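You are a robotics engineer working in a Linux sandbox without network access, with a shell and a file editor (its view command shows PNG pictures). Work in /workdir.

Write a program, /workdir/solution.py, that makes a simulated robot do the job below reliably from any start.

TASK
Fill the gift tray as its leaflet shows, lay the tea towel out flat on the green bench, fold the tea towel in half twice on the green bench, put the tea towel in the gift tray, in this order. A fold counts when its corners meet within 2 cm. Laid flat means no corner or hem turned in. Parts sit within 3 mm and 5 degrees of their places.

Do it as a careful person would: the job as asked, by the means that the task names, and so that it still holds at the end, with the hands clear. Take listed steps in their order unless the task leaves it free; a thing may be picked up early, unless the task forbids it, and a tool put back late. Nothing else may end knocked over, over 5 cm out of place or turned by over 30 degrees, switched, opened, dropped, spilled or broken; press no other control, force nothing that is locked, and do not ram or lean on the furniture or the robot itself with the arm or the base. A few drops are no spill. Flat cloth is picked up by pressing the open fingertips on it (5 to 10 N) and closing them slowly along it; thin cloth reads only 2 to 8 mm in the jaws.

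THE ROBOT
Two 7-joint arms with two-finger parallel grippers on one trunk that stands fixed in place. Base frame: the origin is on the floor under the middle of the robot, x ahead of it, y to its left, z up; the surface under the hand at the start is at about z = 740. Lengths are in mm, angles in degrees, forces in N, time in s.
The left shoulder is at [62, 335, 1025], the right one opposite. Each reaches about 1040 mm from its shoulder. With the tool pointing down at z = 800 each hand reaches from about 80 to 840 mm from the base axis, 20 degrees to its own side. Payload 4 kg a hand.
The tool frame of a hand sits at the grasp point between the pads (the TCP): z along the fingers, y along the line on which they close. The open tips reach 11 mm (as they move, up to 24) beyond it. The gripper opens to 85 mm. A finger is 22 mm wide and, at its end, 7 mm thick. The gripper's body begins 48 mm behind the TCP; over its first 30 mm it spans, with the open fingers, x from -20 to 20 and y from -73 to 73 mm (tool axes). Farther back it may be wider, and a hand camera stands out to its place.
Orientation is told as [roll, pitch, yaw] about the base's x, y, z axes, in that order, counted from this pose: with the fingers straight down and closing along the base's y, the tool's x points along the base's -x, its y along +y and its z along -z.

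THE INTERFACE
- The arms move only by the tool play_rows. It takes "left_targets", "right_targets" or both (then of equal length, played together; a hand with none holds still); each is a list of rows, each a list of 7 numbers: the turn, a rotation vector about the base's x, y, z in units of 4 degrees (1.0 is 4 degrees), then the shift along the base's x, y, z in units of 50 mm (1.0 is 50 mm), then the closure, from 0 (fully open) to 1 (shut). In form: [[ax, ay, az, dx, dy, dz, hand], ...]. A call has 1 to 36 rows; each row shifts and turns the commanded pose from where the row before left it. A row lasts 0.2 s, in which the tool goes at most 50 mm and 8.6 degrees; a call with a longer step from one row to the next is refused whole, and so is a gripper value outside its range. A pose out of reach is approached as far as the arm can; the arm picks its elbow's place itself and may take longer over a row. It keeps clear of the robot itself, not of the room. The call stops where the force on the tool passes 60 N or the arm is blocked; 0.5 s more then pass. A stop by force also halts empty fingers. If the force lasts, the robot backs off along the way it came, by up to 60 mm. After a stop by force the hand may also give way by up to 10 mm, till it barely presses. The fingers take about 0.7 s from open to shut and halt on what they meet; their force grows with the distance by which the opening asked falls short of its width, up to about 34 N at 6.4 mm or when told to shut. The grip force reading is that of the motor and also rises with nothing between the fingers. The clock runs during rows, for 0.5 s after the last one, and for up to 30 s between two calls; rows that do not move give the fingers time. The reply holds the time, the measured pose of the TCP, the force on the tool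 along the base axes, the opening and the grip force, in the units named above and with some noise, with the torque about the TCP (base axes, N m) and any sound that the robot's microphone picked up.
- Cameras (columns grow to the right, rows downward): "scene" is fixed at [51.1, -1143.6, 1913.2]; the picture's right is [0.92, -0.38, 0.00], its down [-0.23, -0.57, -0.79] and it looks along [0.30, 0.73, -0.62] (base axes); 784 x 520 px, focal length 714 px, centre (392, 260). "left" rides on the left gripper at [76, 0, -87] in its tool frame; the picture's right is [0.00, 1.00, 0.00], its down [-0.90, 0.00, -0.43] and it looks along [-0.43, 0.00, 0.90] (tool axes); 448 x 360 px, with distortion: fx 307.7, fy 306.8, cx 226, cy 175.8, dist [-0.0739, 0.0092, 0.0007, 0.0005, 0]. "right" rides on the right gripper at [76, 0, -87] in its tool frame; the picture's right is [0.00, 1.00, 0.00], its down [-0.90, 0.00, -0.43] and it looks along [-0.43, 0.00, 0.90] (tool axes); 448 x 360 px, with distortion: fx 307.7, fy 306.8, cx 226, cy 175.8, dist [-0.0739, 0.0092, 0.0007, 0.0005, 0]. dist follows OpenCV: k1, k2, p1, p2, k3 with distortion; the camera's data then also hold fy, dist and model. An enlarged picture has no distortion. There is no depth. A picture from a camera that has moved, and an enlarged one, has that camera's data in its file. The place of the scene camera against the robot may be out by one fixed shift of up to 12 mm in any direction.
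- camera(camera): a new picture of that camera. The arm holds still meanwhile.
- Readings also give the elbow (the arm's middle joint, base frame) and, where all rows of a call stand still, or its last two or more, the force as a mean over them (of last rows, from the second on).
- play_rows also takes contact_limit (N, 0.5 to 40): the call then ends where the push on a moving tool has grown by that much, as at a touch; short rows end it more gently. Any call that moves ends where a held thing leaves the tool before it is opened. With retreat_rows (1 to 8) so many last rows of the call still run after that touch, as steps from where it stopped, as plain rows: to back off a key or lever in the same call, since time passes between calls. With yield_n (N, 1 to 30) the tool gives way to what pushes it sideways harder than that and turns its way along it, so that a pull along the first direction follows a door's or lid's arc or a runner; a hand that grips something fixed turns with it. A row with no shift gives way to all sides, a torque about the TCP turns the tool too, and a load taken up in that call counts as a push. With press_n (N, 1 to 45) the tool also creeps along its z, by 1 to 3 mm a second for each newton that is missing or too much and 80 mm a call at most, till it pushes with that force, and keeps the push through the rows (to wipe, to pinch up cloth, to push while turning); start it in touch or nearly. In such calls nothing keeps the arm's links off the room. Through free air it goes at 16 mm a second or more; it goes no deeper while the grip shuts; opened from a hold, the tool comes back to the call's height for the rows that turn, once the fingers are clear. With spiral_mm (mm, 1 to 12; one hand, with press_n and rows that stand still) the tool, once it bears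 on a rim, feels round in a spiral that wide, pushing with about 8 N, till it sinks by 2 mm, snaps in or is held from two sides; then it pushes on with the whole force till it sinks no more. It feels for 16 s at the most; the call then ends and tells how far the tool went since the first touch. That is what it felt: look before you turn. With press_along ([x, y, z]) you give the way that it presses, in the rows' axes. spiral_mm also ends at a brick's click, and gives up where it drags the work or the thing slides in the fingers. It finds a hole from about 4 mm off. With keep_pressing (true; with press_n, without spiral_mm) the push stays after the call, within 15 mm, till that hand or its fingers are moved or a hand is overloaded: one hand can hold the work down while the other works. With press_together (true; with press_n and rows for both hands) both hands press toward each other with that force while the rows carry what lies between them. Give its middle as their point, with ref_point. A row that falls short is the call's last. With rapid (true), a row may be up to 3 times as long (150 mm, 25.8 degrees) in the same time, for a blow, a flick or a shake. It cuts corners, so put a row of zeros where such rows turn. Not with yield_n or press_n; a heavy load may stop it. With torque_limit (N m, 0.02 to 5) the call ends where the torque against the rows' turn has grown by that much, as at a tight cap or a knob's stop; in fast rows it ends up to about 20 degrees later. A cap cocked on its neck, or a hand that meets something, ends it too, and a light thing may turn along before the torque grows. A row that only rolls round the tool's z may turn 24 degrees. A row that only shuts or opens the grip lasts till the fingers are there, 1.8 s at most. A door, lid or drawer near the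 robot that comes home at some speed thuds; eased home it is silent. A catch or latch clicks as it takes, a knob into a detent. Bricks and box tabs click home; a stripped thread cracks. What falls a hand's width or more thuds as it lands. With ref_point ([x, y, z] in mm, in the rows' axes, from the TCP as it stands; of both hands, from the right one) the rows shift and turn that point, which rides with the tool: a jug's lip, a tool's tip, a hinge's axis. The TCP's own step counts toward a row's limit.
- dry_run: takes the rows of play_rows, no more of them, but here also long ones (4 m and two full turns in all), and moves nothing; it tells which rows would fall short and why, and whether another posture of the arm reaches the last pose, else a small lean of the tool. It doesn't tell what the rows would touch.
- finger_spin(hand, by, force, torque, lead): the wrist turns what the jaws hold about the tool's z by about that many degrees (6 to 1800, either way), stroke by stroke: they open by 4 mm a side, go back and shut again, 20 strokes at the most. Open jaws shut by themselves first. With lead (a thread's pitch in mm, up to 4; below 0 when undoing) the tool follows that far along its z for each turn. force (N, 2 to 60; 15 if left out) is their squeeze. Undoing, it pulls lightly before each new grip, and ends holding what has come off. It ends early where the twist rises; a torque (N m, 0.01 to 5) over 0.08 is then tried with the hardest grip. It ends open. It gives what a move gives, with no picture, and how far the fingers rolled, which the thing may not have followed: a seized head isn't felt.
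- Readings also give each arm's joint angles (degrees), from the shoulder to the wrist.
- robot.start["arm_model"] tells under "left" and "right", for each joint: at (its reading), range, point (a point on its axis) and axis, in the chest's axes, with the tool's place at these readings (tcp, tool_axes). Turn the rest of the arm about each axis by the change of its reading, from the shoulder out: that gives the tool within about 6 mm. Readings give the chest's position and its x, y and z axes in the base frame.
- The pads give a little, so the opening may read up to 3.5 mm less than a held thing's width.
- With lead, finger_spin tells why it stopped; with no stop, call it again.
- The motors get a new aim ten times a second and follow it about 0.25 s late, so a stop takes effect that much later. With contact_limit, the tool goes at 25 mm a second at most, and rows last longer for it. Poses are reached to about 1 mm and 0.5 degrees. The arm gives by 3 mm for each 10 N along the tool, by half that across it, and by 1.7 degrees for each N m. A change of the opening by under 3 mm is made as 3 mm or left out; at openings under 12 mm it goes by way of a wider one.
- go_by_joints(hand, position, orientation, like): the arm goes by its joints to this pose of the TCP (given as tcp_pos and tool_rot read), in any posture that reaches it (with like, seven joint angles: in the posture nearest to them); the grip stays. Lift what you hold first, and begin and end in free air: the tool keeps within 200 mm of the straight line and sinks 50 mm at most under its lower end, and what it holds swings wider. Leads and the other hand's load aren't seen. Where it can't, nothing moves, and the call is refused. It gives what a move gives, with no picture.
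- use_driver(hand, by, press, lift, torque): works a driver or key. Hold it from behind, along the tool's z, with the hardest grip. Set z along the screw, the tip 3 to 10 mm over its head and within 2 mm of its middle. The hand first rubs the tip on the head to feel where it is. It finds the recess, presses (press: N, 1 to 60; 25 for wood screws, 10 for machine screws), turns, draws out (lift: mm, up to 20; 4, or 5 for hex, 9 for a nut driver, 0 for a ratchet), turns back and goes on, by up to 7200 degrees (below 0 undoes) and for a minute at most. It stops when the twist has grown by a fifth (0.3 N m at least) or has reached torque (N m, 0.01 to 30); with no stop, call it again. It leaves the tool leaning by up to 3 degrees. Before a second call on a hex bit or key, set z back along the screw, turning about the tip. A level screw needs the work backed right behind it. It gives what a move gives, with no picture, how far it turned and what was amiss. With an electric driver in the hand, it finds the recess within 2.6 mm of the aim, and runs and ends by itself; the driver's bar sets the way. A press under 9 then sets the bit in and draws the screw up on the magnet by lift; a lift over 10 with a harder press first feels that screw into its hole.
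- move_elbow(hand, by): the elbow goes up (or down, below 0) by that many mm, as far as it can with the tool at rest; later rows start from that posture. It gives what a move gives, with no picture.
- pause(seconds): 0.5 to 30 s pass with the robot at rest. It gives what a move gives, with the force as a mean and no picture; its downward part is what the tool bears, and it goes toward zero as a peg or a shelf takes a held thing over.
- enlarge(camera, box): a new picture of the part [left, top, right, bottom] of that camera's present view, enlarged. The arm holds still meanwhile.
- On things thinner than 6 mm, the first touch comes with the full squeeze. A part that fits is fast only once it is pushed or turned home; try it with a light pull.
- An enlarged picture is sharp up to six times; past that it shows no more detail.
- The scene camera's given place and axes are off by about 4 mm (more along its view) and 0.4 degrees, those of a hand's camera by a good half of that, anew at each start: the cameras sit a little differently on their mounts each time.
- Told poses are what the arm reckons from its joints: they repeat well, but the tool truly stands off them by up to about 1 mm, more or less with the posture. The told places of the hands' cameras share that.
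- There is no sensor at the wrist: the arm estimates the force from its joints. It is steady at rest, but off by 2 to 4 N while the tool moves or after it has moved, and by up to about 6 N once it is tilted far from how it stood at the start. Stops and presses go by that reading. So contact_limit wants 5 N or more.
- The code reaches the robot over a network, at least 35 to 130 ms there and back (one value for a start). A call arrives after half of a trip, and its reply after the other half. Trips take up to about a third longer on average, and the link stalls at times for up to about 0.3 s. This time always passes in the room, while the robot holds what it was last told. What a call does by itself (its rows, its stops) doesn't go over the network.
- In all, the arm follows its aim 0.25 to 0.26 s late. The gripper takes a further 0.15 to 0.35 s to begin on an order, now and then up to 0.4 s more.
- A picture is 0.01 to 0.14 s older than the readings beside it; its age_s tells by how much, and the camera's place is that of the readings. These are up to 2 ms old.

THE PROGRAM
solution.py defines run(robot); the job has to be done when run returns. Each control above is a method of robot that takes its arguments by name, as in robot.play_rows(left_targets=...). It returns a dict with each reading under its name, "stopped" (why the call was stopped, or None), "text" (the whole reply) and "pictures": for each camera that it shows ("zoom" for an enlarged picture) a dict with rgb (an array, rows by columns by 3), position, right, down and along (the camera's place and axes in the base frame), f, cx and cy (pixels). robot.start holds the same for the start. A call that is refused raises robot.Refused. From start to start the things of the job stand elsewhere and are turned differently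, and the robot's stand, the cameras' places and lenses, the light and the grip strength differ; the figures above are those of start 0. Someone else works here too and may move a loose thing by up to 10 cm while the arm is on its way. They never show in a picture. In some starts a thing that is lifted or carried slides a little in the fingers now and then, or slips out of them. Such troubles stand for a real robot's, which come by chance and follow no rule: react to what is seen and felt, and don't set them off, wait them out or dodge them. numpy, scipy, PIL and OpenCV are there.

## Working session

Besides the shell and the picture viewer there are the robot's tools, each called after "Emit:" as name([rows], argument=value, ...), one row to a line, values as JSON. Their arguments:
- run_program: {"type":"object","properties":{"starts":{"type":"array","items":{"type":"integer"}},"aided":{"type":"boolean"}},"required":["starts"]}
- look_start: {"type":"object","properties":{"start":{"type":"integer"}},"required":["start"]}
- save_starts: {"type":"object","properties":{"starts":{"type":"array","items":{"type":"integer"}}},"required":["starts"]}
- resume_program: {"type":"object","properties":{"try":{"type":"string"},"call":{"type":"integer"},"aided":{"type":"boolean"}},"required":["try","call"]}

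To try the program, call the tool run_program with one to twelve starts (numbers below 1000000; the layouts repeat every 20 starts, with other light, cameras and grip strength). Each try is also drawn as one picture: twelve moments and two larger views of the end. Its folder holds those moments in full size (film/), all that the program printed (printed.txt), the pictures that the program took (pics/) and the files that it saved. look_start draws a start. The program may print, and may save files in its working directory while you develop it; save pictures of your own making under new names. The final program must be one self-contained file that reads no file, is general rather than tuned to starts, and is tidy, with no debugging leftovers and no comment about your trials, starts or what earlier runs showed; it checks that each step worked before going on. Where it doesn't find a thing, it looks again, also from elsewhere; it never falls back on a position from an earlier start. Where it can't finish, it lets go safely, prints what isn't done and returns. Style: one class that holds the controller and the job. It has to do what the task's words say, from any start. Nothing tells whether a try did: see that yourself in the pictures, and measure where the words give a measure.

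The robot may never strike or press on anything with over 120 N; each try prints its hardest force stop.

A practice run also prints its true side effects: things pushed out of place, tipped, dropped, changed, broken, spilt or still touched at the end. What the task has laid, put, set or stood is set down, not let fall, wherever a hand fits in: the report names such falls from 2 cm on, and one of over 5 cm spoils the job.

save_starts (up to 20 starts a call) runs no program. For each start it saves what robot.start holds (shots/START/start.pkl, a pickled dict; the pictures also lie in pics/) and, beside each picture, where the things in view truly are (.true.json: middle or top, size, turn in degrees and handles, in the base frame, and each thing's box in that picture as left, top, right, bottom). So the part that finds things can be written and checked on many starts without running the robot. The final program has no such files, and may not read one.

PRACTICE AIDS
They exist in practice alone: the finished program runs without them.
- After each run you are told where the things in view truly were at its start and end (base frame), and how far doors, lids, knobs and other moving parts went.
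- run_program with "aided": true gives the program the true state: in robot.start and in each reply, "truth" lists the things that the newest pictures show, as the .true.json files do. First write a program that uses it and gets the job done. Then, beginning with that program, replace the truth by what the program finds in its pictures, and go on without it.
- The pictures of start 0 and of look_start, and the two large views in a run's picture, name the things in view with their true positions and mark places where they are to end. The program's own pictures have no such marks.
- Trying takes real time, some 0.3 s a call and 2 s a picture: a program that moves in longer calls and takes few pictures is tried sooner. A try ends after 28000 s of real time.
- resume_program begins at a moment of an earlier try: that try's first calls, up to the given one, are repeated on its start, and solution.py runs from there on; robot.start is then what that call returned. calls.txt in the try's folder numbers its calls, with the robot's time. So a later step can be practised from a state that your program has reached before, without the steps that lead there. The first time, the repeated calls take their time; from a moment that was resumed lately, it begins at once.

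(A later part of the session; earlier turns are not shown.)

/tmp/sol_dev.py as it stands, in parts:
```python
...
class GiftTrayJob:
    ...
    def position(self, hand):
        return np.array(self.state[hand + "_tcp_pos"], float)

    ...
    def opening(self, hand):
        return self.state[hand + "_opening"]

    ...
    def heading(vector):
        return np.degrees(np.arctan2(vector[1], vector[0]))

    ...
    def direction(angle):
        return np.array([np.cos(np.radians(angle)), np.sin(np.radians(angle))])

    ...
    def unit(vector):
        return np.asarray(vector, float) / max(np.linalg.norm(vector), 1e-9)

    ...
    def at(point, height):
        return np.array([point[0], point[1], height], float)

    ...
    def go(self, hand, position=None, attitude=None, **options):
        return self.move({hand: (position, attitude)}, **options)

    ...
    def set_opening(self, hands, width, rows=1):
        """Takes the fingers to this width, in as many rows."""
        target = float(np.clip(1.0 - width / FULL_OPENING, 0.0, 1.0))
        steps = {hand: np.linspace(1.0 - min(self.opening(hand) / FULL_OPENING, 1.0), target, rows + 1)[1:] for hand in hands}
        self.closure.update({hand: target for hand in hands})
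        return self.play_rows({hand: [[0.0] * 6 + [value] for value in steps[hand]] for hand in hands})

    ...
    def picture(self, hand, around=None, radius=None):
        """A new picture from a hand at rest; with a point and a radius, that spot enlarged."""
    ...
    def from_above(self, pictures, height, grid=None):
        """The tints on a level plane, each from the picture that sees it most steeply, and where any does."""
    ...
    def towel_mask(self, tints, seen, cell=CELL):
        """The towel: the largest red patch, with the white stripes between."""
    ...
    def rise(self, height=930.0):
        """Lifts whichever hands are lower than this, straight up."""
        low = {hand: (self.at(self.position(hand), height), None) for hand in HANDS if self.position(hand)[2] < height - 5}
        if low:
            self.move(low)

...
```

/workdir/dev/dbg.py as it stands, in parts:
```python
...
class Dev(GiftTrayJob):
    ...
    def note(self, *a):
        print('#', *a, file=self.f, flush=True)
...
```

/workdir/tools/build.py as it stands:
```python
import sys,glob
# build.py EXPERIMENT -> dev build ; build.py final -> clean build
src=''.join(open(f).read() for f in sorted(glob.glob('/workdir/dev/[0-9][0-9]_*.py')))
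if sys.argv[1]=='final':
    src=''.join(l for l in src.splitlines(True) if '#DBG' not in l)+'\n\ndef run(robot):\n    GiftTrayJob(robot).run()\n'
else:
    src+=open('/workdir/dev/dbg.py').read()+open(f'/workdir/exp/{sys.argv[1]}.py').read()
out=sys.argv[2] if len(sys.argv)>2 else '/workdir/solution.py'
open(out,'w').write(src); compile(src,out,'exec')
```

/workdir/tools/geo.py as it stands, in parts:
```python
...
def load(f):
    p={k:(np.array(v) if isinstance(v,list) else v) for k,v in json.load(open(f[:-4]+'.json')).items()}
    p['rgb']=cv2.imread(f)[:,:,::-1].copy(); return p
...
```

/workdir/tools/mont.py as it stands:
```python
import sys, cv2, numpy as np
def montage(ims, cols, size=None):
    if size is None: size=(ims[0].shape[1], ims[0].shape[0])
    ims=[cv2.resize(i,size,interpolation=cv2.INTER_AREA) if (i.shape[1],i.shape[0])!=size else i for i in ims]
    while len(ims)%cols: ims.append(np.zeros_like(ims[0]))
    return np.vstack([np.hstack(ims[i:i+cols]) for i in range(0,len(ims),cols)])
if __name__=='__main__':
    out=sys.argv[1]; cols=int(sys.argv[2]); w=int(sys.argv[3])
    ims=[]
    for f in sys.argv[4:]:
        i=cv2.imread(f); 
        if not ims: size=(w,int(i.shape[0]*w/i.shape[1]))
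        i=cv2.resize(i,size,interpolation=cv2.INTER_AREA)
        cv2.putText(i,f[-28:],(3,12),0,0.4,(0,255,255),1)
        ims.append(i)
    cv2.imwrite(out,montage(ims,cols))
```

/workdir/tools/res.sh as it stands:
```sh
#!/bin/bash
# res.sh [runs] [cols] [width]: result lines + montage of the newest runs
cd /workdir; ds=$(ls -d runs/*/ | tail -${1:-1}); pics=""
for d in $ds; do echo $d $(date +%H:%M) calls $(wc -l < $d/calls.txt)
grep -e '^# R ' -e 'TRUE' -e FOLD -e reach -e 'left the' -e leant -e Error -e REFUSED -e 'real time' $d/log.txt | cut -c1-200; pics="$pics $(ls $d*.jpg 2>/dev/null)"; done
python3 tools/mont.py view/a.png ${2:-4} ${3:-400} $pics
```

Emit:
resume_program(try="runs/039_start7", call=329, aided=true)

```text
start 7: the program ran to its end; ended at 453 s after 14 calls; force stops 0; side effects: gift towel is still touched; picture: runs/050_start7/film.png
truly, at the start (base frame, mm): gift tray middle [419.0, 304.0, 755.0], turned -96.0 degrees; candle tin middle [538.0, 96.0, 761.0], turned -69.0 degrees; match jar middle [608.0, 135.0, 769.0], turned -74.0 degrees; beeswax votive middle [452.0, 69.0, 765.0], turned 117.0 degrees; tin lid middle [286.0, 15.0, 746.0], turned -87.0 degrees; jar cork middle [370.0, 39.0, 751.0], turned 32.0 degrees; tea towel middle [380.0, -123.0, 761.0], its own corners [[476.0, -21.0, 751.0], [485.0, -76.0, 746.0], [312.0, -248.0, 741.0], [407.0, -42.0, 762.0]], 21% lying open; green bench top [588.0, -244.0, 740.0], turned -90.0 degrees; gift tray top [422.0, 342.0, 744.0], turned -96.0 degrees; gift tray leaflet middle [761.0, 136.0, 873.0], turned -94.0 degrees
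truly, at the end (base frame, mm): gift tray middle [419.0, 304.0, 755.0], turned -96.0 degrees; candle tin middle [491.0, 201.0, 769.0], turned -69.0 degrees; match jar middle [406.0, 209.0, 777.0], turned -74.0 degrees; beeswax votive middle [325.0, 217.0, 773.0], turned 117.0 degrees; tin lid middle [491.0, 201.0, 787.0], turned -87.0 degrees; jar cork middle [406.0, 209.0, 808.0], turned 32.0 degrees; tea towel middle [527.0, -48.0, 941.0], its own corners [[546.0, -48.0, 1055.0], [560.0, -35.0, 1019.0], [573.0, -60.0, 1054.0], [567.0, -50.0, 1057.0]], 8% lying open; green bench top [588.0, -244.0, 740.0], turned -90.0 degrees; gift tray top [423.0, 342.0, 744.0], turned -96.0 degrees; yellow t-shirt middle [472.0, -568.0, 775.0], its own corners (two of the hem, then the upper outer ends) [[392.0, -564.0, 743.0], [468.0, -546.0, 742.0], [490.0, -667.0, 741.0], [412.0, -496.0, 743.0]], the middle of its top edge [565.0, -621.0, 742.0], 17% lying open; gift tray leaflet middle [761.0, 136.0, 873.0], turned -94.0 degrees
```

```bash
cd /workdir; tools/res.sh 3 4 380
```

```text
runs/048_start7/ 21:57 calls 349
# R ironed [[0, -1, 0], [0, -1, 0], [0, -1, -1], [-1, -1, 0]]
# R spine 0 2.9 [[-1, -9, 0], [-1, -8, 0], [2, -21, 6], [-2, -8, 0]] [ 516.  -102.4  742.8] [2.3, -1.2, 8.0]
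# R lifted 2.4 [[-2, -7, 0], [-2, -7, 0], [4, -25, 4], [-3, -7, 0]]
# R high 2.4
# TRUE towel [[456, -34, 747], [574, 24, 807], [560, 37, 838], [446, 61, 762]] 0.12 1039.0
# real time 107
runs/049_start7/ 21:57 calls 357
# R ironed [[0, -1, 0], [0, -1, 0], [0, -1, -1], [-1, -1, 0]]
# R spine 1 7.9 [[-1, 4, 0], [-1, 4, 0], [3, -7, 5], [-1, 4, 0]] [515.  -86.7 742.1] [1.2, -1.9, 7.5]
# R lifted 2.4 [[0, 7, 0], [0, 7, 0], [6, -10, 3], [0, 7, 0]]
# R high 2.4
# TRUE towel [[574, 44, 806], [578, 30, 810], [564, 56, 842], [557, 37, 804]] 0.07 1042.0
# real time 116
runs/050_start7/ 21:57 calls 343
# R spine 2 7.6 [[-36, -14, 21], [-20, -17, 10], [-23, -3, 22], [-27, -11, 24]] [521.1  76.3 743. ] [3.3, 1.5, 8.3]
# R lifted 4.0 [[-34, -28, 62], [-22, -14, 27], [-13, -28, 59], [-16, -26, 64]]
# R high 4.0
# TRUE towel [[546, -48, 1055], [560, -35, 1019], [573, -60, 1054], [567, -50, 1057]] 0.08 1057.0
# real time 68
```

View /workdir/view/a.png

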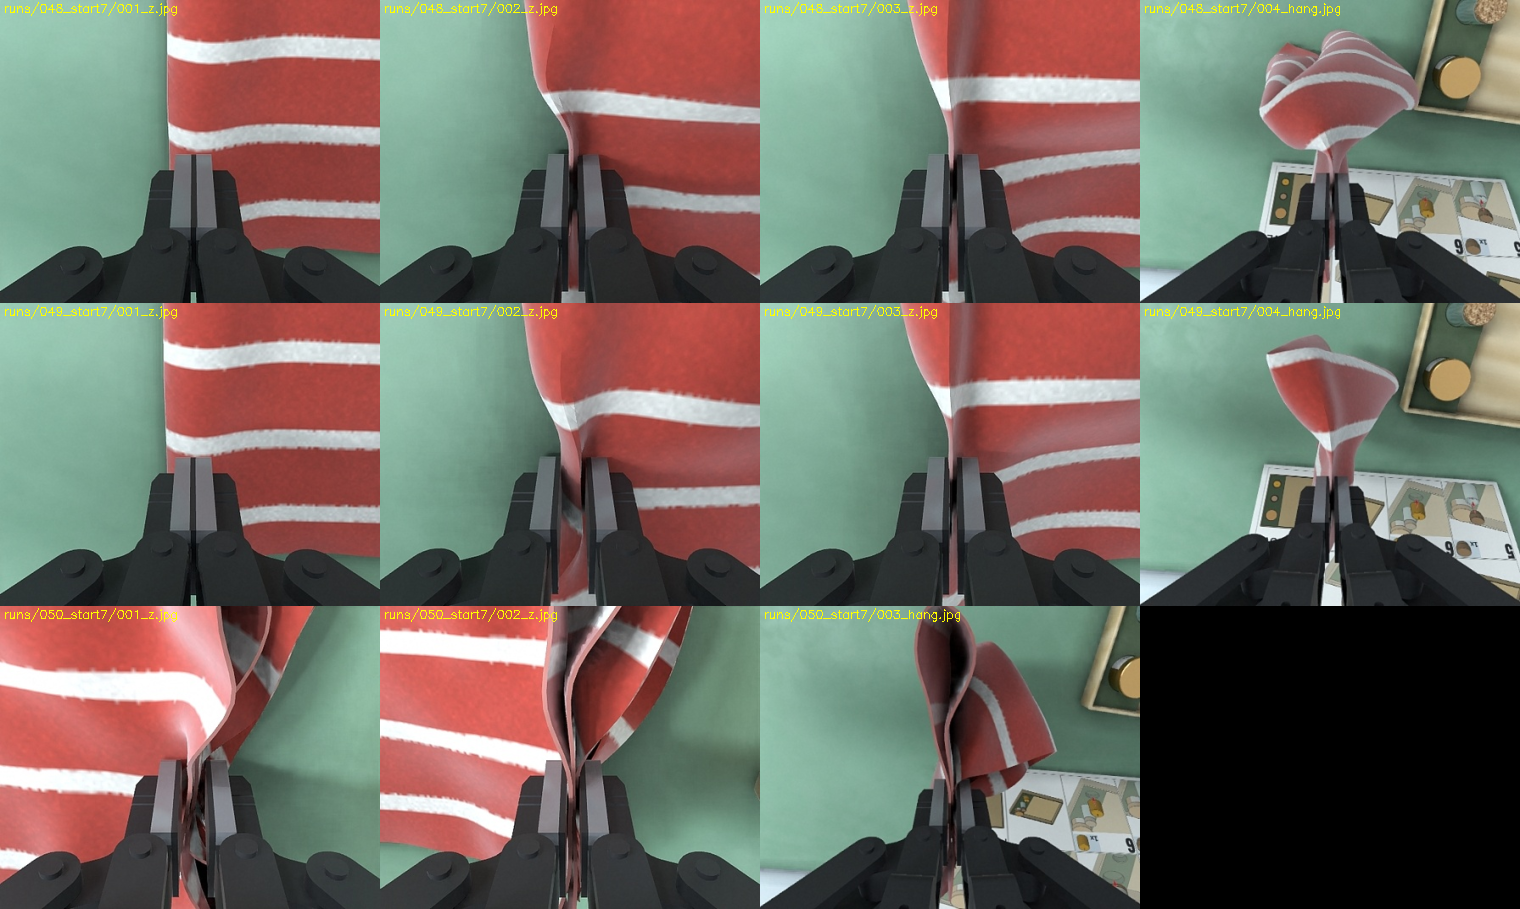

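```bash
cd /workdir; cat > exp/g3.py <<'EOF'
def rect(j,h='left'):
    tints,seen=j.from_above([j.picture(h)],746.0); m=j.towel_mask(tints,seen)
    return cv2.boxPoints(cv2.minAreaRect(j.grid[m].astype(np.float32)))
def experiment(j):
    j.resume(); v=j.variant(); L=['left']; Z=(84,90,364,315)
    c=j.corners(); k=c[:,:2].mean(0)
    j.go('right',(470,-400,1050),(-90,0,0))
    j.go('left',(490,0,1000),(0,0,0),still=2)
    b=rect(j); j.note('R rect',b.tolist())
    t = j.truth.get('gift tray') or dict(yaw=-96,centre=[419,304]); a = j.direction(t['yaw']); mid = np.array(t['centre'][:2]) - 38 * a
    g = np.array([-a[1], a[0]]); g *= np.sign(g[0])
    K=b[np.argmax(b@[1,1])]; O=b[np.argmin(b@[1,1])]
    e=j.direction(91.5); f=np.array([e[1],-e[0]])
    P,u=(O,j.unit(e+f)) if v%2==0 else (K,-j.unit(e+f))
    y=j.heading(u)+(0 if v%2==0 else 180)
    j.tpinch({'left':(P+(29,27)[v%2]*u,(y,0,0))},85,8,n=10)
    j.zoom('left', box=Z); j.note('R spine', v, j.opening('left'), (j.tc()-c).astype(int).tolist(), j.tip('left'), j.state['left_wrist_force'])
    j.by(L,(0,0,40),step=14,still=2); j.zoom('left', box=Z); j.note('R lifted',j.opening('left'), (j.tc()-c).astype(int).tolist())
    p = j.position('left'); d=j.unit(K-O)*(1 if v%2==0 else -1)
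    j.go('left', j.at(p[:2] + 50 * d, 900), step=25); j.go('left', j.at(p[:2] + 130 * d, 1070), step=25, still=2)
    j.note('R high',j.opening('left')); j.snap('hang',L)
    j.tips({'left':(j.at(p[:2]+170*d,1000),None)},step=15,still=1)
    j.tips({'left':(j.at(p[:2]+10*d,765),j.lean_att((y,0,0),-d,25))},step=15)
    j.tips({'left':(j.at(p[:2]-10*d,750),None)},step=8,still=1)
    j.snap('down',L)
    j.set_opening(L,60,rows=6); j.by(L,j.at(-25*d,25),step=10); j.rise(900)
    j.go('left',(490,0,1000),(0,0,0),still=2)
    c=j.snap('laid',L); j.note('R LAID',j.spread(c))
EOF
rm -rf tmp_v/*; python3 tools/build.py g3
```

```text
(no output)
```

Emit:
resume_program(try="runs/039_start7", call=329, aided=true)

```text
start 7: the program ran to its end; ended at 478 s after 24 calls; force stops 0; side effects: none; picture: runs/051_start7/film.png
truly, at the start (base frame, mm): gift tray middle [419.0, 304.0, 755.0], turned -96.0 degrees; candle tin middle [538.0, 96.0, 761.0], turned -69.0 degrees; match jar middle [608.0, 135.0, 769.0], turned -74.0 degrees; beeswax votive middle [452.0, 69.0, 765.0], turned 117.0 degrees; tin lid middle [286.0, 15.0, 746.0], turned -87.0 degrees; jar cork middle [370.0, 39.0, 751.0], turned 32.0 degrees; tea towel middle [380.0, -123.0, 761.0], its own corners [[476.0, -21.0, 751.0], [485.0, -76.0, 746.0], [312.0, -248.0, 741.0], [407.0, -42.0, 762.0]], 21% lying open; green bench top [588.0, -244.0, 740.0], turned -90.0 degrees; gift tray top [422.0, 342.0, 744.0], turned -96.0 degrees; gift tray leaflet middle [761.0, 136.0, 873.0], turned -94.0 degrees
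truly, at the end (base frame, mm): gift tray middle [419.0, 304.0, 755.0], turned -96.0 degrees; candle tin middle [491.0, 201.0, 769.0], turned -69.0 degrees; match jar middle [406.0, 209.0, 777.0], turned -74.0 degrees; beeswax votive middle [325.0, 217.0, 773.0], turned 117.0 degrees; tin lid middle [491.0, 201.0, 787.0], turned -87.0 degrees; jar cork middle [406.0, 209.0, 808.0], turned 32.0 degrees; tea towel middle [499.0, -28.0, 758.0], its own corners [[564.0, 30.0, 742.0], [552.0, 46.0, 743.0], [562.0, 38.0, 746.0], [568.0, 39.0, 743.0]], 20% lying open; green bench top [588.0, -244.0, 740.0], turned -90.0 degrees; gift tray top [423.0, 342.0, 744.0], turned -96.0 degrees; yellow t-shirt middle [472.0, -568.0, 775.0], its own corners (two of the hem, then the upper outer ends) [[392.0, -564.0, 743.0], [468.0, -546.0, 742.0], [490.0, -667.0, 741.0], [412.0, -496.0, 743.0]], the middle of its top edge [565.0, -621.0, 742.0], 17% lying open; gift tray leaflet middle [761.0, 136.0, 873.0], turned -94.0 degrees
```

Emit:
resume_program(try="runs/039_start7", call=329, aided=true)

```text
start 7: the program ran to its end; ended at 475 s after 24 calls; force stops 0; side effects: none; picture: runs/052_start7/film.png
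truly, at the start (base frame, mm): gift tray middle [419.0, 304.0, 755.0], turned -96.0 degrees; candle tin middle [538.0, 96.0, 761.0], turned -69.0 degrees; match jar middle [608.0, 135.0, 769.0], turned -74.0 degrees; beeswax votive middle [452.0, 69.0, 765.0], turned 117.0 degrees; tin lid middle [286.0, 15.0, 746.0], turned -87.0 degrees; jar cork middle [370.0, 39.0, 751.0], turned 32.0 degrees; tea towel middle [380.0, -123.0, 761.0], its own corners [[476.0, -21.0, 751.0], [485.0, -76.0, 746.0], [312.0, -248.0, 741.0], [407.0, -42.0, 762.0]], 21% lying open; green bench top [588.0, -244.0, 740.0], turned -90.0 degrees; gift tray top [422.0, 342.0, 744.0], turned -96.0 degrees; gift tray leaflet middle [761.0, 136.0, 873.0], turned -94.0 degrees
truly, at the end (base frame, mm): gift tray middle [419.0, 304.0, 755.0], turned -96.0 degrees; candle tin middle [491.0, 201.0, 769.0], turned -69.0 degrees; match jar middle [406.0, 209.0, 777.0], turned -74.0 degrees; beeswax votive middle [325.0, 217.0, 773.0], turned 117.0 degrees; tin lid middle [491.0, 201.0, 787.0], turned -87.0 degrees; jar cork middle [406.0, 209.0, 808.0], turned 32.0 degrees; tea towel middle [506.0, 20.0, 757.0], its own corners [[574.0, 118.0, 741.0], [560.0, 31.0, 741.0], [593.0, 116.0, 762.0], [573.0, 121.0, 742.0]], 20% lying open; green bench top [588.0, -244.0, 740.0], turned -90.0 degrees; gift tray top [423.0, 342.0, 744.0], turned -96.0 degrees; yellow t-shirt middle [472.0, -568.0, 775.0], its own corners (two of the hem, then the upper outer ends) [[392.0, -564.0, 743.0], [468.0, -546.0, 742.0], [490.0, -667.0, 741.0], [412.0, -496.0, 743.0]], the middle of its top edge [565.0, -621.0, 742.0], 17% lying open; gift tray leaflet middle [761.0, 136.0, 873.0], turned -94.0 degrees
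```

```bash
cd /workdir; tools/res.sh 2 3 420
```

```text
runs/051_start7/ 22:06 calls 353
# R rect [[430.25225830078125, 107.63780212402344], [434.75518798828125, -113.00498962402344], [590.4046630859375, -109.82847595214844], [585.9017333984375, 110.81431579589844]]
# R pinch [7.9] [array([454.1, -92.3, 740.1])]
# R spine 0 7.9 [[-5, -3, 0], [-5, -2, 0], [-4, -3, 2], [-5, -3, 0]] [454.1 -92.3 740.1] [-0.9, 0.2, 7.2]
# R lifted 7.6 [[-8, -10, 0], [-8, -9, 0], [-6, -11, 1], [-8, -10, 0]]
# R high 7.6
# TRUE towel [[562, 37, 850], [547, 33, 840], [577, 53, 876], [568, 41, 861]] 0.11 1077.0
# TRUE towel [[564, 30, 742], [552, 46, 743], [562, 38, 746], [568, 39, 744]] 0.19 797.0
# TRUE towel [[564, 30, 742], [552, 46, 743], [562, 38, 746], [568, 39, 743]] 0.2 785.0
# R LAID [20.   6.8  9.9 13.2  9.2 17.5]
# real time 153
runs/052_start7/ 22:06 calls 353
# R rect [[432.0, -110.0], [588.0, -110.0], [588.0, 108.0], [432.0, 108.0]]
# R pinch [3.6] [array([569. ,  89.4, 740.2])]
# R spine 1 3.6 [[4, -8, -2], [2, -3, -2], [-4, 0, 18], [0, -6, 1]] [569.   89.4 740.2] [-1.5, 2.0, 7.5]
# R lifted 3.6 [[3, -10, 36], [4, 6, 4], [-4, -1, 53], [0, -7, 36]]
# R high 3.1
# TRUE towel [[504, -5, 1053], [551, -31, 824], [503, -9, 1074], [503, -7, 1054]] 0.11 1076.0
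# TRUE towel [[585, 110, 749], [561, 32, 743], [590, 114, 770], [586, 109, 751]] 0.19 791.0
# TRUE towel [[574, 118, 741], [560, 31, 741], [593, 116, 762], [573, 121, 742]] 0.2 788.0
# R LAID [88.1 28.7  3.3 93.6 28.4 90.9]
# real time 151
```

View /workdir/view/a.png

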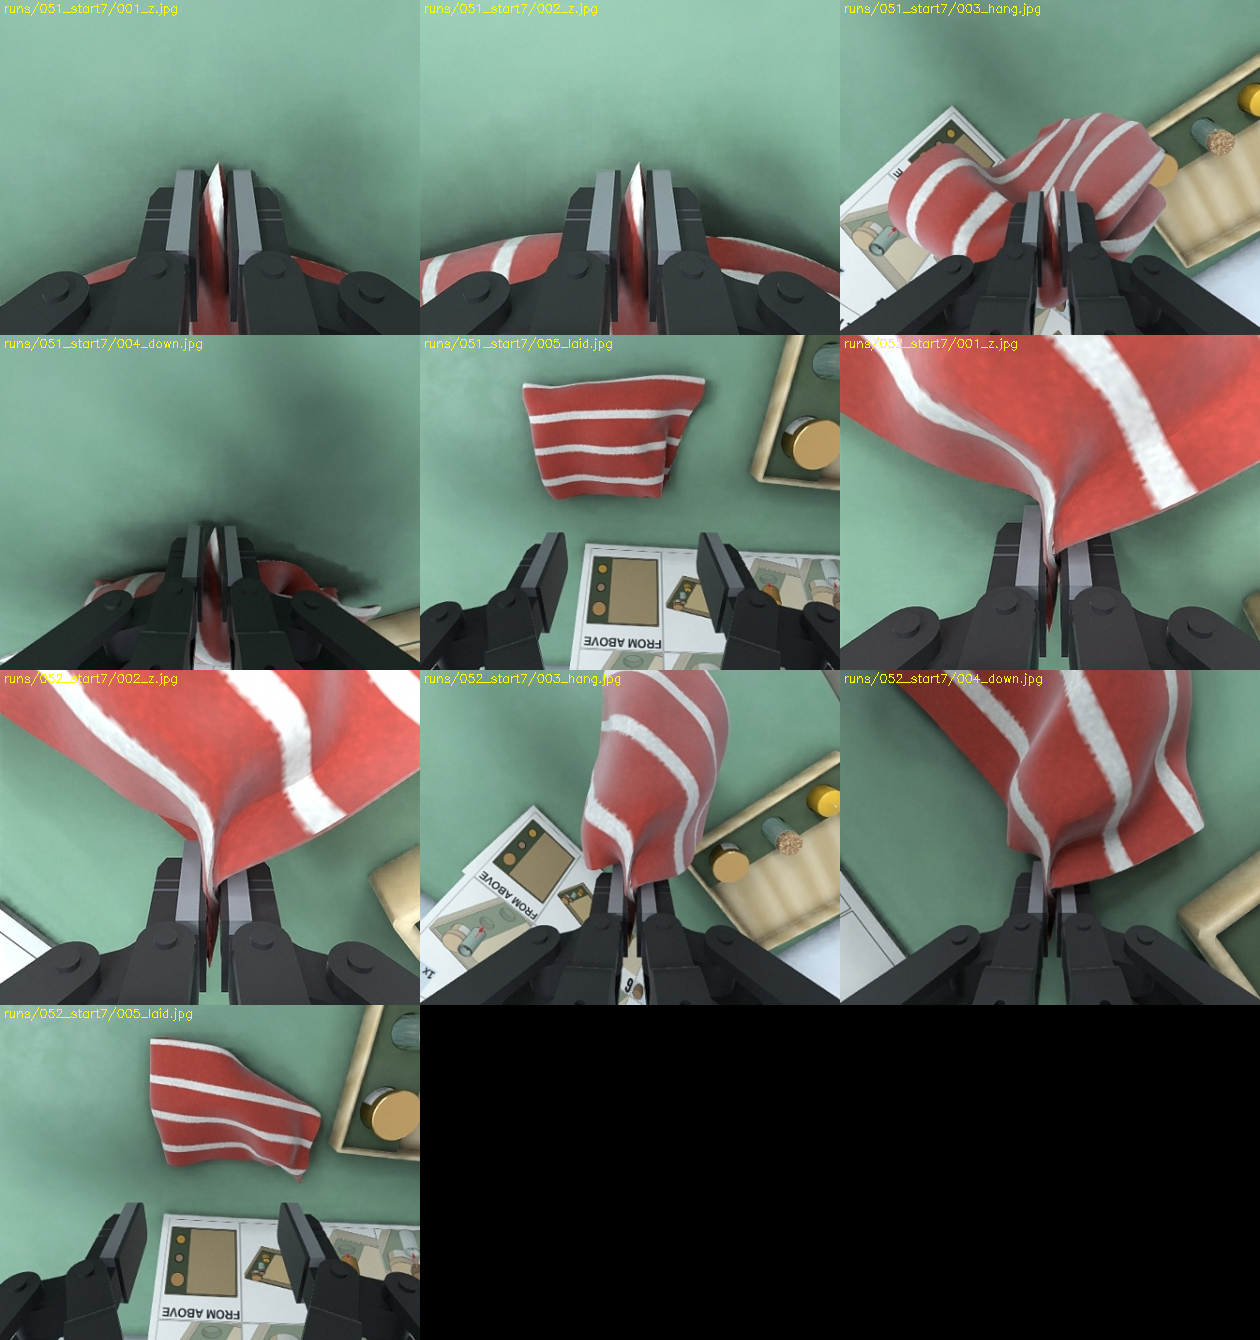

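```bash
cd /workdir; for f in c1 c2 c3 c4 c5 c6 c7; do echo "== $f"; cat exp/$f.py; done; cat tools/off.py; cat tools/lg.py; ls runs | tr '\n' ' '
```

```text
== c1
def experiment(j):
    j.rise(1000.0)
    j.move({'left':((450,240,1110),(90,0,0)),'right':((470,-170,1110),(-90,0,0))},still=2)
    j.picture('left'); j.picture('right')
    c=j.snap('start')
    mid=np.array(j.truth['tea towel']['centre'])
    j.go('right',(450,-400,1110),(-90,0,0))
    p=c[0][:2]+18*j.unit(mid[:2]-c[0][:2])
    j.xpinch({'left':(p,j.heading(mid-c[0])-90)})
    j.snap('pinched',('left',))
    j.go('left',j.at(p,900))
    j.snap('pinched',('left',))
    j.go('left',(480,0,1200),(120,0,0))
    j.go('left',(520,0,1380),(120,50,0),still=5)
    j.snap('hang')
    j.go('right',(450,-330,1000),(-90,0,0))
    j.go('right',(480,-300,950),(90,-80,0),still=2)
    j.snap('hang',('right','left'))
    j.note('HANG',j.n)
== c2
def experiment(j):
    j.resume()
    j.go('right',(450,-380,1050),(90,0,0))
    j.go('right',(450,-380,1000),(-90,10,0))
    j.go('left',(480,-200,1290),(120,25,0),still=3)
    j.go('left',(480,120,1000),(90,0,0),step=25)
    j.go('right',(480,-230,960),(-90,20,0),still=2)
    c=j.snap('tip',('right',))
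    u=j.unit(c[0][:2]-c[2][:2])
    j.xpinch({'right':(c[2][:2]+15*u,j.heading(u)-180)})
    j.snap('pinched',('right',))
    j.shift('right',(0,0,120))
    j.move({'left':((540,130,1030),(90,0,0)),'right':((540,-300,1030),(-90,0,0))},still=2)
    j.snap('diag',('right','left'))
    j.move({'left':((540,140,1030),(90,0,0)),'right':((540,-315,1030),(-90,0,0))},still=2)
    j.snap('diag',('scene',),(300,60,700,330))
    j.move({'left':((540,140,990),(90,0,0)),'right':((540,-315,990),(-90,0,0))},step=25)
    j.move({'left':((330,140,790),(90,0,0)),'right':((330,-315,790),(-90,0,0))},step=20)
    j.move({'left':((300,140,770),(90,0,0)),'right':((300,-315,770),(-90,0,0))},step=20)
    j.set_opening(['right'],40)
    j.go('right',(300,-315,900))
    j.go('right',(430,-130,1100),(-90,20,0),still=2)
    c=j.snap('W',('right',))
    j.note('W',j.n)
== c3
def experiment(j):
    j.resume()
    c=j.snap('W',('right',))
    A,B,C,D=c[:,:2]
    u=j.unit(j.unit(A-D)+j.unit(C-D))
    j.xpinch({'right':(D+20*u,j.heading(u)-90+180)})
    j.snap('pinched',('right',))
    j.move({'left':(j.at(j.position('left'),900),None),'right':(j.at(j.position('right'),900),None)})
    j.move({'left':((560,100,1070),(90,0,0)),'right':((560,-260,1070),(-90,0,0))},still=2)
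    j.snap('edge',('scene',),(300,60,700,330))
    j.move({'left':((560,108,1070),(90,0,0)),'right':((560,-268,1070),(-90,0,0))},still=2)
    j.snap('edge',('right',))
    j.move({'left':((560,108,1020),(90,0,0)),'right':((560,-268,1020),(-90,0,0))},step=25)
    j.move({'left':((330,108,790),(90,0,0)),'right':((330,-268,790),(-90,0,0))},step=20)
    j.move({'left':((290,108,772),(90,0,0)),'right':((290,-268,772),(-90,0,0))},step=20)
    j.snap('down',('right','left'))
    j.set_opening(HANDS,45)
    j.rise(900)
    j.move({'left':((430,200,1100),(90,0,0)),'right':((430,-100,1150),(-90,20,0))},still=2)
    c=j.snap('flat',('right',))
    j.note('FLAT',j.n)
    A,B,C,D=c[:,:2]
    f=j.unit(B+C-A-D); e=j.unit(A-D); y=j.heading(f)
    j.xpinch({'left':(A+10*f-16*e,y+90),'right':(D+10*f+16*e,y-90)})
    j.snap('pinched',('right','left'))
    w=np.linalg.norm(B-A); path={'left':[],'right':[]}
    for t in np.linspace(0,1,19)[1:]:
        for h,P,Q in (('left',A+10*f-16*e,B-8*f-16*e),('right',D+10*f+16*e,C-8*f+16*e)):
            s=(1-np.cos(np.pi*t))/2
            path[h].append((j.at(P+(Q-P)*s,768+6*t+0.36*w*np.sin(np.pi*t)),j.attitude(h)))
    j.play(path,still=1)
    j.snap('over',('right','left'))
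    j.set_opening(HANDS,36)
    j.rise(900)
    j.move({'left':((430,200,1100),(90,0,0)),'right':((470,-100,1100),(-90,20,0))},still=2)
    c=j.snap('fold1',('right',))
== c4
def experiment(j):
    j.resume()
    j.set_opening(['left'],40)
    j.rise(900)
    j.move({'left':((430,200,1100),(90,0,0))},still=2)
    c=j.snap('W',('right',))
    A,B,C,D=c[:,:2]
    u=j.unit(j.unit(A-B)+j.unit(C-B)); v=j.unit(j.unit(B-C)+j.unit(D-C))
    j.xpinch({'left':(B+16*u,j.heading(u)-90),'right':(C+16*v,j.heading(v)-90)})
    j.snap('pinched',('right','left'))
    j.move({'left':(j.at(j.position('left'),900),None),'right':(j.at(j.position('right'),900),None)})
    j.move({'left':((560,100,1070),(135,0,0)),'right':((560,-260,1070),(-135,0,0))},still=2)
    j.move({'left':((560,108,1070),(135,0,0)),'right':((560,-268,1070),(-135,0,0))},still=2)
    j.snap('edge',('scene',),(300,60,700,330))
    j.note('EDGE',j.n)
    j.move({'left':((560,108,1020),None),'right':((560,-268,1020),None)},step=25)
    j.move({'left':((330,108,790),None),'right':((330,-268,790),None)},step=20)
    j.move({'left':((290,108,772),None),'right':((290,-268,772),None)},step=20)
    j.snap('down',('right','left'))
    j.set_opening(HANDS,45)
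    j.rise(900)
    j.move({'left':((430,200,1100),(90,0,0)),'right':((430,-100,1150),(-90,20,0))},still=2)
    c=j.snap('flat',('right',))
    j.note('FLAT',j.n)
    B,A,D,C=c[:,:2]
    f=j.unit(B+C-A-D); e=j.unit(A-D); y=j.heading(f)
    j.xpinch({'left':(A+10*f-16*e,y+90),'right':(D+10*f+16*e,y-90)})
    j.snap('pinched',('right','left'))
    j.note('PINCHED',j.n)
    w=np.linalg.norm(B-A); path={'left':[],'right':[]}
    for t in np.linspace(0,1,19)[1:]:
        for h,P,Q in (('left',A+10*f-16*e,B-8*f-16*e),('right',D+10*f+16*e,C-8*f+16*e)):
            s=(1-np.cos(np.pi*t))/2
            path[h].append((j.at(P+(Q-P)*s,768+6*t+0.36*w*np.sin(np.pi*t)),j.attitude(h)))
    j.play(path,still=1)
    j.snap('over',('right','left'))
    j.set_opening(HANDS,36)
    j.rise(900)
    j.move({'left':((430,200,1100),(90,0,0)),'right':((470,-100,1100),(-90,20,0))},still=2)
    c=j.snap('fold1',('right',))
== c5
def experiment(j):
    j.resume()
    j.move({'left':((500,80,1080),(90,0,0)),'right':((500,-292,1080),(-90,0,0))},still=3)
    for k in range(6):
        j.shift('left',(0,5,0),still=3)
        j.note('F',j.position('left')[1]-j.position('right')[1],j.state['left_wrist_force'],j.state['right_wrist_force'])
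        if k%2: j.snap('edge',('scene',),(300,60,700,330))
    j.shift('left',(0,-8,0))
    d=j.position('left')[1]-j.position('right')[1]
    def to(x,z,tilt=0,**k): j.move({'left':((x,80,z),(90,0,0)),'right':((x,80-d,z),(-90,tilt,0))},**k)
    to(300,1090,-20); to(195,1090,-30,still=3); j.snap('front',('left',))
    to(195,960,-30,step=25); j.snap('front',('left',))
    to(330,830,-20,step=25); to(480,790,0,step=20); to(570,771,0,step=20)
    j.snap('down',('right','left'))
    j.set_opening(HANDS,45)
    j.move({h:(j.position(h)+(25,0,40),None) for h in HANDS}); j.rise(900)
    j.move({'left':((430,200,1100),(90,0,0)),'right':((430,-130,1150),(-90,12,0))},still=2)
    c=j.snap('flat',('right',))
== c6
def experiment(j):
    j.resume()
    def look():
        j.picture('right'); return np.array(j.truth['tea towel']['own_corners'])
    c=look()
    for vl,vr,far in (((40,30,0),(40,30,1),0),((30,22,1),(30,22,0),1),((36,40,1),(50,36,1),0)):
        A,B,C,D=c[:,:2]
        if far: A,B,C,D=B,A,D,C
        f=j.unit(B+C-A-D); e=j.unit(A-D); y=j.heading(f if not far else -f)
        j.hpinch({'left':(A-17*e,f,y+90,*vl),'right':(D+17*e,f,y-90,*vr)})
        j.move({h:(j.position(h)+(0,0,45)+j.at(25*f,0),None) for h in HANDS},still=2)
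        j.snap('lift',('left','right')); c2=look()
        il,ir=(1,2) if far else (0,3)
        j.note('TRUE',vl,'L',j.opening('left'),c2[il]-j.position('left'),vr,'R',j.opening('right'),c2[ir]-j.position('right'),'moved',(c2-c)[[0,3] if far else [1,2],:2].ravel())
        j.move({h:(j.at(j.position(h)[:2]-45*f,770),None) for h in HANDS},step=20)
        j.set_opening(HANDS,36)
        j.move({h:(j.position(h)+(0,0,40)-j.at(20*f,0),None) for h in HANDS}); j.rise(860); j.settle(*HANDS)
        c=j.snap('after',('left','right'))
== c7
def experiment(j):
    j.resume()
    def look():
        j.picture('right'); return np.array(j.truth['tea towel']['own_corners'])
    c=look()
    A,B,C,D=c[:,:2]
    f=j.unit(A+D-B-C); e=j.unit(A-D); y=j.heading(-f)
    j.hpinch({'left':(B-17*e,f,y+90,36,28,0),'right':(C+17*e,f,y-90,42,32,0)})
    c=j.snap('pinched',('left','right')); A,B,C,D=c[:,:2]
    j.arc({'left':A-17*e-14*f,'right':D+17*e-16*f},115)
    j.snap('over',('left','right'))
    j.set_opening(HANDS,36)
    j.move({h:(j.position(h)+(0,0,40)+j.at(10*f,0),None) for h in HANDS}); j.rise(900)
    j.move({'left':((430,250,1000),(90,0,0)),'right':((380,-130,1100),(-90,12,0))},still=2)
    c=j.snap('fold1',('right',)); A,B,C,D=c[:,:2]
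    j.note('FOLD1',j.n)
    g=j.unit(A+B-C-D); s=np.array([g[1],-g[0]])
    j.hpinch({'right':((C+D)/2+70*s,g,j.heading(g)-90,40,32,0)})
    c=j.snap('pinched',('right',)); A,B,C,D=c[:,:2]
    j.arc({'right':(A+B)/2+70*s-16*g},170,776)
    j.snap('over',('right',))
    j.set_opening(['right'],40)
    j.shift('right',j.at(10*g,40)); j.rise(900)
    j.move({'right':((380,-20,1000),(-90,20,0))},still=2)
    c=j.snap('fold2',('right',)); A,B,C,D=c[:,:2]
    j.note('FOLD2',j.n)
    j.go('right',(450,-330,1000),(-90,0,0))
    sp=(A+B+C+D)/4+70*s-208*g
    j.hpinch({'left':(sp,g,j.heading(g)+90,46,32,0)})
    j.snap('pinched',('left',))
    j.go('left',j.at(sp+120*g,1030),step=20,still=3)
    j.go('right',(380,-260,900),(-90,60,0),still=2)
    j.snap('hang',('right',))
import sys,os,pickle,subprocess,importlib.util,numpy as np,cv2
sys.path.insert(0,'/workdir/tools')
subprocess.check_call(['python3','/workdir/tools/build.py','none','/tmp/sol_dev.py'])
sp=importlib.util.spec_from_file_location('S','/tmp/sol_dev.py'); S=importlib.util.module_from_spec(sp); sys.modules['S']=S; sp.loader.exec_module(S)
import mont
class Stub:
    start=pickle.load(open('/workdir/shots/0/start.pkl','rb'))
def job(verbose=True):
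    cwd=os.getcwd(); os.makedirs('/tmp/off',exist_ok=True); os.chdir('/tmp/off'); j=S.Dev(Stub()); os.chdir(cwd)
    j.note=print if verbose else (lambda *a:None); j.ims=[]; j.show=lambda n,im: j.ims.append(np.clip(im,0,255).astype(np.uint8)); j.dump=lambda *a:None
    return j
def dev(j,p): return j.develop(dict(p),p['hand'],p['tcp'],p['opening'])
def rgb(t):
    g=np.exp(t[...,2]+5.0); return np.clip(np.dstack([g*np.exp(t[...,0]-.23),g,g*np.exp(t[...,1]-.21)]),0,255).astype(np.uint8)
def save(ims,cols,size=None,f='/workdir/view/a.png'): cv2.imwrite(f,mont.montage([np.ascontiguousarray(i[:,:,::-1]) for i in ims],cols,size))
import sys,re
# lg.py RUN FROM_REGEX N [all]  : compact view of a log
f=sys.argv[1]; f=f if '/' in f else 'runs/%s_start%s/log.txt'%tuple(f.split(':'))
pat=sys.argv[2]; n=int(sys.argv[3]); mode=sys.argv[4] if len(sys.argv)>4 else ''
skip=int(sys.argv[5]) if len(sys.argv)>5 else 0
on=False;k=0
for l in open(f):
    if not on and re.search(pat,l):
        if skip: skip-=1
        else: on=True
    if not on: continue
    l=l.rstrip()
    if l.startswith('['):
        if mode!='all' and not re.search('heard|left the tool|short|blocked|over 60|passed',l): continue
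        l=re.sub(r'head pan, tilt: \[.*?\]','',l); l=re.sub(r'; the commanded pose.*','',l); l=l.replace('the force on the tool changed by as much as was asked','touch').replace("'",'').replace('stopped in row','STOP r').replace('press_along: [0.0, 0.0, -1.0]','dn')
        if 'j' not in mode: l=re.sub(r' j3=\S+ j7=\S+ ey=\S+','',l) if mode!='allj' else l
    elif re.match(r'# (plan|stock|spot|mount|front|travel)',l) and mode!='all': continue
    elif l.startswith('# saved'): print(l[8:11],end=' '); continue
    print(re.sub(r'(\.\d\d)\d+',r'\1',l.replace('np.float64','').replace('array','').replace('. ',' ').replace('.0,',',').replace('.0]',']'))[:200]); k+=1
    if k>=n: break
002_start19 003_start19 004_start19 004_start6 005_start21 005_start22 005_start23 005_start27 005_start29 005_start30 005_start32 005_start35 006_start19 006_start9 007_start19 007_start21 007_start22 007_start9 008_start0 008_start1 008_start13 008_start18 008_start22 008_start3 008_start4 008_start5 008_start7 008_start9 009_start7 010_start7 011_start7 012_start7 013_start7 014_start7 015_start7 016_start7 017_start7 018_start7 019_start7 020_start7 021_start7 022_start7 023_start7 024_start7 025_start7 026_start7 027_start7 028_start7 029_start7 030_start7 031_start7 032_start7 033_start7 034_start7 035_start7 036_start7 037_start7 038_start7 039_start7 040_start7 041_start7 042_start7 043_start7 044_start7 045_start7 046_start7 047_start7 048_start7 049_start7 050_start7 051_start7 052_start7 
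```

```bash
cd /workdir; for r in 009 010 011 012 013 014 015; do ls runs/${r}_start7/*.jpg 2>/dev/null | xargs -n1 basename | tr '\n' ' '; echo; grep TRUE runs/${r}_start7/log.txt | cut -c1-150; done; python3 - <<'EOF'
import json,glob
for s in range(20):
    T={}
    for f in glob.glob(f'shots/{s}/pics/*.true.json'):
        d=json.load(open(f)); d=d if isinstance(d,list) else d.get('things',d)
        for o in d: T.setdefault(o['name']+('_top' if 'top' in o else ''),o)
    if s==0: print(T.keys()); print(T.get('tea towel')); print(T.get('gift tray leaflet')); print(T.get('green bench_top'))
EOF
```

```text
001_start.jpg 002_pinched.jpg 003_pinched.jpg 004_hang.jpg 005_hang.jpg 006_hang.jpg 
# TRUE towel [[476, -21, 751], [485, -76, 746], [312, -248, 741], [407, -42, 762]] 0.21 806.0
# TRUE towel [[463, -33, 743], [497, -76, 741], [319, -243, 741], [415, -34, 757]] 0.22 805.0
# TRUE towel [[461, -30, 872], [519, -77, 743], [320, -242, 741], [406, -35, 800]] 0.23 884.0
# TRUE towel [[529, -15, 1360], [586, -29, 1109], [578, -44, 876], [509, 33, 976]] 0.1 1374.0
# TRUE towel [[529, -15, 1360], [588, -23, 1110], [585, -39, 877], [505, 32, 976]] 0.1 1374.0
001_tip.jpg 002_pinched.jpg 003_diag.jpg 004_diag.jpg 005_diag.jpg 006_W.jpg 
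# TRUE towel [[476, -21, 751], [485, -76, 746], [312, -248, 741], [407, -42, 762]] 0.21 806.0
# TRUE towel [[476, -21, 751], [485, -76, 747], [310, -250, 754], [408, -42, 762]] 0.2 805.0
# TRUE towel [[429, -151, 759], [574, -129, 743], [540, -319, 1017], [532, -215, 795]] 0.18 1030.0
# TRUE towel [[433, -149, 757], [583, -144, 743], [540, -334, 1020], [529, -224, 798]] 0.19 1032.0
# TRUE towel [[439, -147, 762], [594, -183, 744], [284, -328, 747], [473, -244, 758]] 0.28 798.0
001_tip.jpg 002_pinched.jpg 003_diag.jpg 004_diag.jpg 005_diag.jpg 006_W.jpg 
# TRUE towel [[480, 123, 975], [557, 20, 758], [533, -152, 741], [456, 24, 741]] 0.25 988.0
# TRUE towel [[480, 122, 975], [556, 20, 758], [536, -153, 741], [456, 27, 741]] 0.24 988.0
# TRUE towel [[540, 131, 1004], [575, 12, 776], [541, -318, 1003], [538, -200, 805]] 0.17 1020.0
# TRUE towel [[541, 142, 1005], [578, 11, 786], [541, -333, 1002], [546, -198, 811]] 0.16 1022.0
# TRUE towel [[301, 139, 744], [516, 23, 742], [304, -322, 742], [465, -200, 747]] 0.56 763.0
001_W.jpg 002_pinched.jpg 003_edge.jpg 004_edge.jpg 005_down.jpg 006_down.jpg 007_flat.jpg 008_pinched.jpg 009_pinched.jpg 010_over.jpg 011_over.jpg 012_fold1.jpg 
# TRUE towel [[301, 139, 744], [516, 23, 742], [304, -322, 742], [465, -200, 747]] 0.56 763.0
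# TRUE towel [[301, 139, 745], [521, 32, 742], [319, -323, 741], [447, -192, 751]] 0.53 765.0
# TRUE towel [[561, 99, 1044], [619, -93, 882], [496, -309, 850], [560, -257, 1055]] 0.22 1069.0
# TRUE towel [[561, 106, 1044], [620, -94, 893], [487, -307, 856], [560, -265, 1056]] 0.22 1070.0
# TRUE towel [[294, 105, 753], [450, -101, 743], [443, -341, 742], [290, -265, 758]] 0.43 772.0
# TRUE towel [[283, 122, 760], [450, -102, 743], [442, -342, 742], [324, -284, 743]] 0.44 769.0
# TRUE towel [[292, 115, 741], [457, -82, 743], [437, -348, 741], [323, -281, 745]] 0.41 763.0
# TRUE towel [[443, -87, 744], [487, -101, 743], [507, -382, 741], [428, -330, 751]] 0.33 786.0
# TRUE towel [[443, -82, 756], [488, -101, 743], [507, -382, 742], [448, -338, 745]] 0.34 787.0
001_W.jpg 002_pinched.jpg 003_pinched.jpg 004_edge.jpg 005_down.jpg 006_down.jpg 007_flat.jpg 008_pinched.jpg 009_pinched.jpg 010_over.jpg 011_over.jpg 012_fold1.jpg 
# TRUE towel [[277, 162, 764], [516, 22, 742], [307, -322, 741], [465, -200, 747]] 0.59 764.0
# TRUE towel [[293, 171, 763], [502, 17, 743], [318, -310, 740], [466, -200, 747]] 0.59 764.0
# TRUE towel [[477, 143, 806], [560, 109, 1047], [561, -268, 1046], [596, -257, 770]] 0.17 1056.0
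# TRUE towel [[486, 156, 741], [290, 109, 750], [290, -268, 747], [582, -247, 749]] 0.82 771.0
# TRUE towel [[486, 156, 741], [295, 123, 746], [293, -271, 751], [582, -247, 749]] 0.82 771.0
# TRUE towel [[483, 152, 742], [302, 132, 758], [308, -272, 759], [570, -240, 749]] 0.81 776.0
# TRUE towel [[471, 159, 741], [475, 161, 766], [577, -256, 752], [570, -229, 740]] 0.33 773.0
# TRUE towel [[456, 160, 741], [462, 147, 785], [601, -239, 749], [565, -227, 741]] 0.39 785.0
001_edge.jpg 002_edge.jpg 003_edge.jpg 004_front.jpg 005_front.jpg 006_down.jpg 007_down.jpg 008_flat.jpg 
# TRUE towel [[461, 144, 810], [501, 90, 1056], [500, -292, 1056], [524, -271, 779]] 0.16 1065.0
# TRUE towel [[463, 150, 810], [501, 100, 1057], [500, -292, 1056], [522, -266, 779]] 0.13 1065.0
# TRUE towel [[468, 154, 808], [501, 110, 1056], [500, -292, 1055], [521, -263, 779]] 0.11 1066.0
# TRUE towel [[168, 128, 818], [194, 79, 1067], [195, -326, 1070], [225, -287, 781]] 0.12 1076.0
# TRUE towel [[161, 128, 688], [196, 80, 936], [194, -326, 938], [208, -289, 648]] 0.11 945.0
# TRUE towel [[317, 135, 750], [571, 80, 748], [570, -313, 747], [290, -297, 741]] 0.96 759.0
# TRUE towel [[317, 135, 752], [591, 100, 748], [577, -314, 751], [290, -297, 741]] 0.98 754.0
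001_lift.jpg 002_lift.jpg 003_after.jpg 004_after.jpg 005_lift.jpg 006_lift.jpg 007_after.jpg 008_after.jpg 009_lift.jpg 010_lift.jpg 011_after.jpg 012_after.jpg 
# TRUE towel [[351, 121, 793], [583, 108, 748], [574, -312, 743], [281, -286, 741]] 0.94 798.0
# TRUE (40, 30, 0) L 1.9 [  0.9   6.9 -13.2] (40, 30, 1) R 0.0 [-63.6  -0.2 -66.4] moved [-8.  8. -3.  2.]
# TRUE towel [[309, 133, 756], [574, 113, 749], [574, -310, 743], [282, -287, 741]] 0.97 757.0
# TRUE towel [[298, 128, 754], [527, 105, 795], [540, -305, 782], [302, -303, 741]] 0.85 796.0
# TRUE (30, 22, 1) L 2.4 [  1.1   5.8 -11.9] (30, 22, 0) R 1.9 [ -1.7 -15.1 -23.5] moved [-11.  -5.  20. -16.]
# TRUE towel [[300, 118, 753], [587, 113, 747], [599, -308, 741], [314, -315, 741]] 0.99 753.0
# TRUE towel [[362, 110, 768], [597, 109, 746], [609, -313, 741], [373, -316, 784]] 0.9 800.0
# TRUE (36, 40, 1) L 1.6 [ -3.6   8.9 -39.7] (50, 36, 1) R 2.9 [ -0.5 -17.6 -25. ] moved [10. -4. 10. -5.]
# TRUE towel [[301, 116, 741], [584, 106, 747], [586, -319, 741], [297, -315, 741]] 0.98 750.0
dict_keys(['gift tray', 'candle tin', 'match jar', 'beeswax votive', 'tin lid', 'jar cork', 'tea towel', 'green bench_top', 'gift tray_top', 'gift tray leaflet'])
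{'name': 'tea towel', 'centre': [435.0, -54.0, 763.0], 'corners': [[424.0, -142.0, 762.0], [561.0, 17.0, 753.0], [389.0, 25.0, 752.0], [350.0, -149.0, 755.0]], 'top_z': 809.0, 'own_corners': [[561.0, 17.0, 753.0], [537.0, -62.0, 741.0], [348.0, -102.0, 741.0], [433.0, 23.0, 751.0]], 'lies_open': 0.2, 'box': [334, 313, 408, 390]}
{'name': 'gift tray leaflet', 'centre': [773.0, 224.0, 873.0], 'size': [420.0, 193.0, 265.0], 'yaw': -82.0, 'tilt': 0, 'foot_top_z': [740.0, 1005.0], 'box': [386, 124, 523, 305]}
{'name': 'green bench', 'top': [588.0, -194.0, 740.0], 'size': [1460.0, 700.0], 'yaw': -90.0}
```

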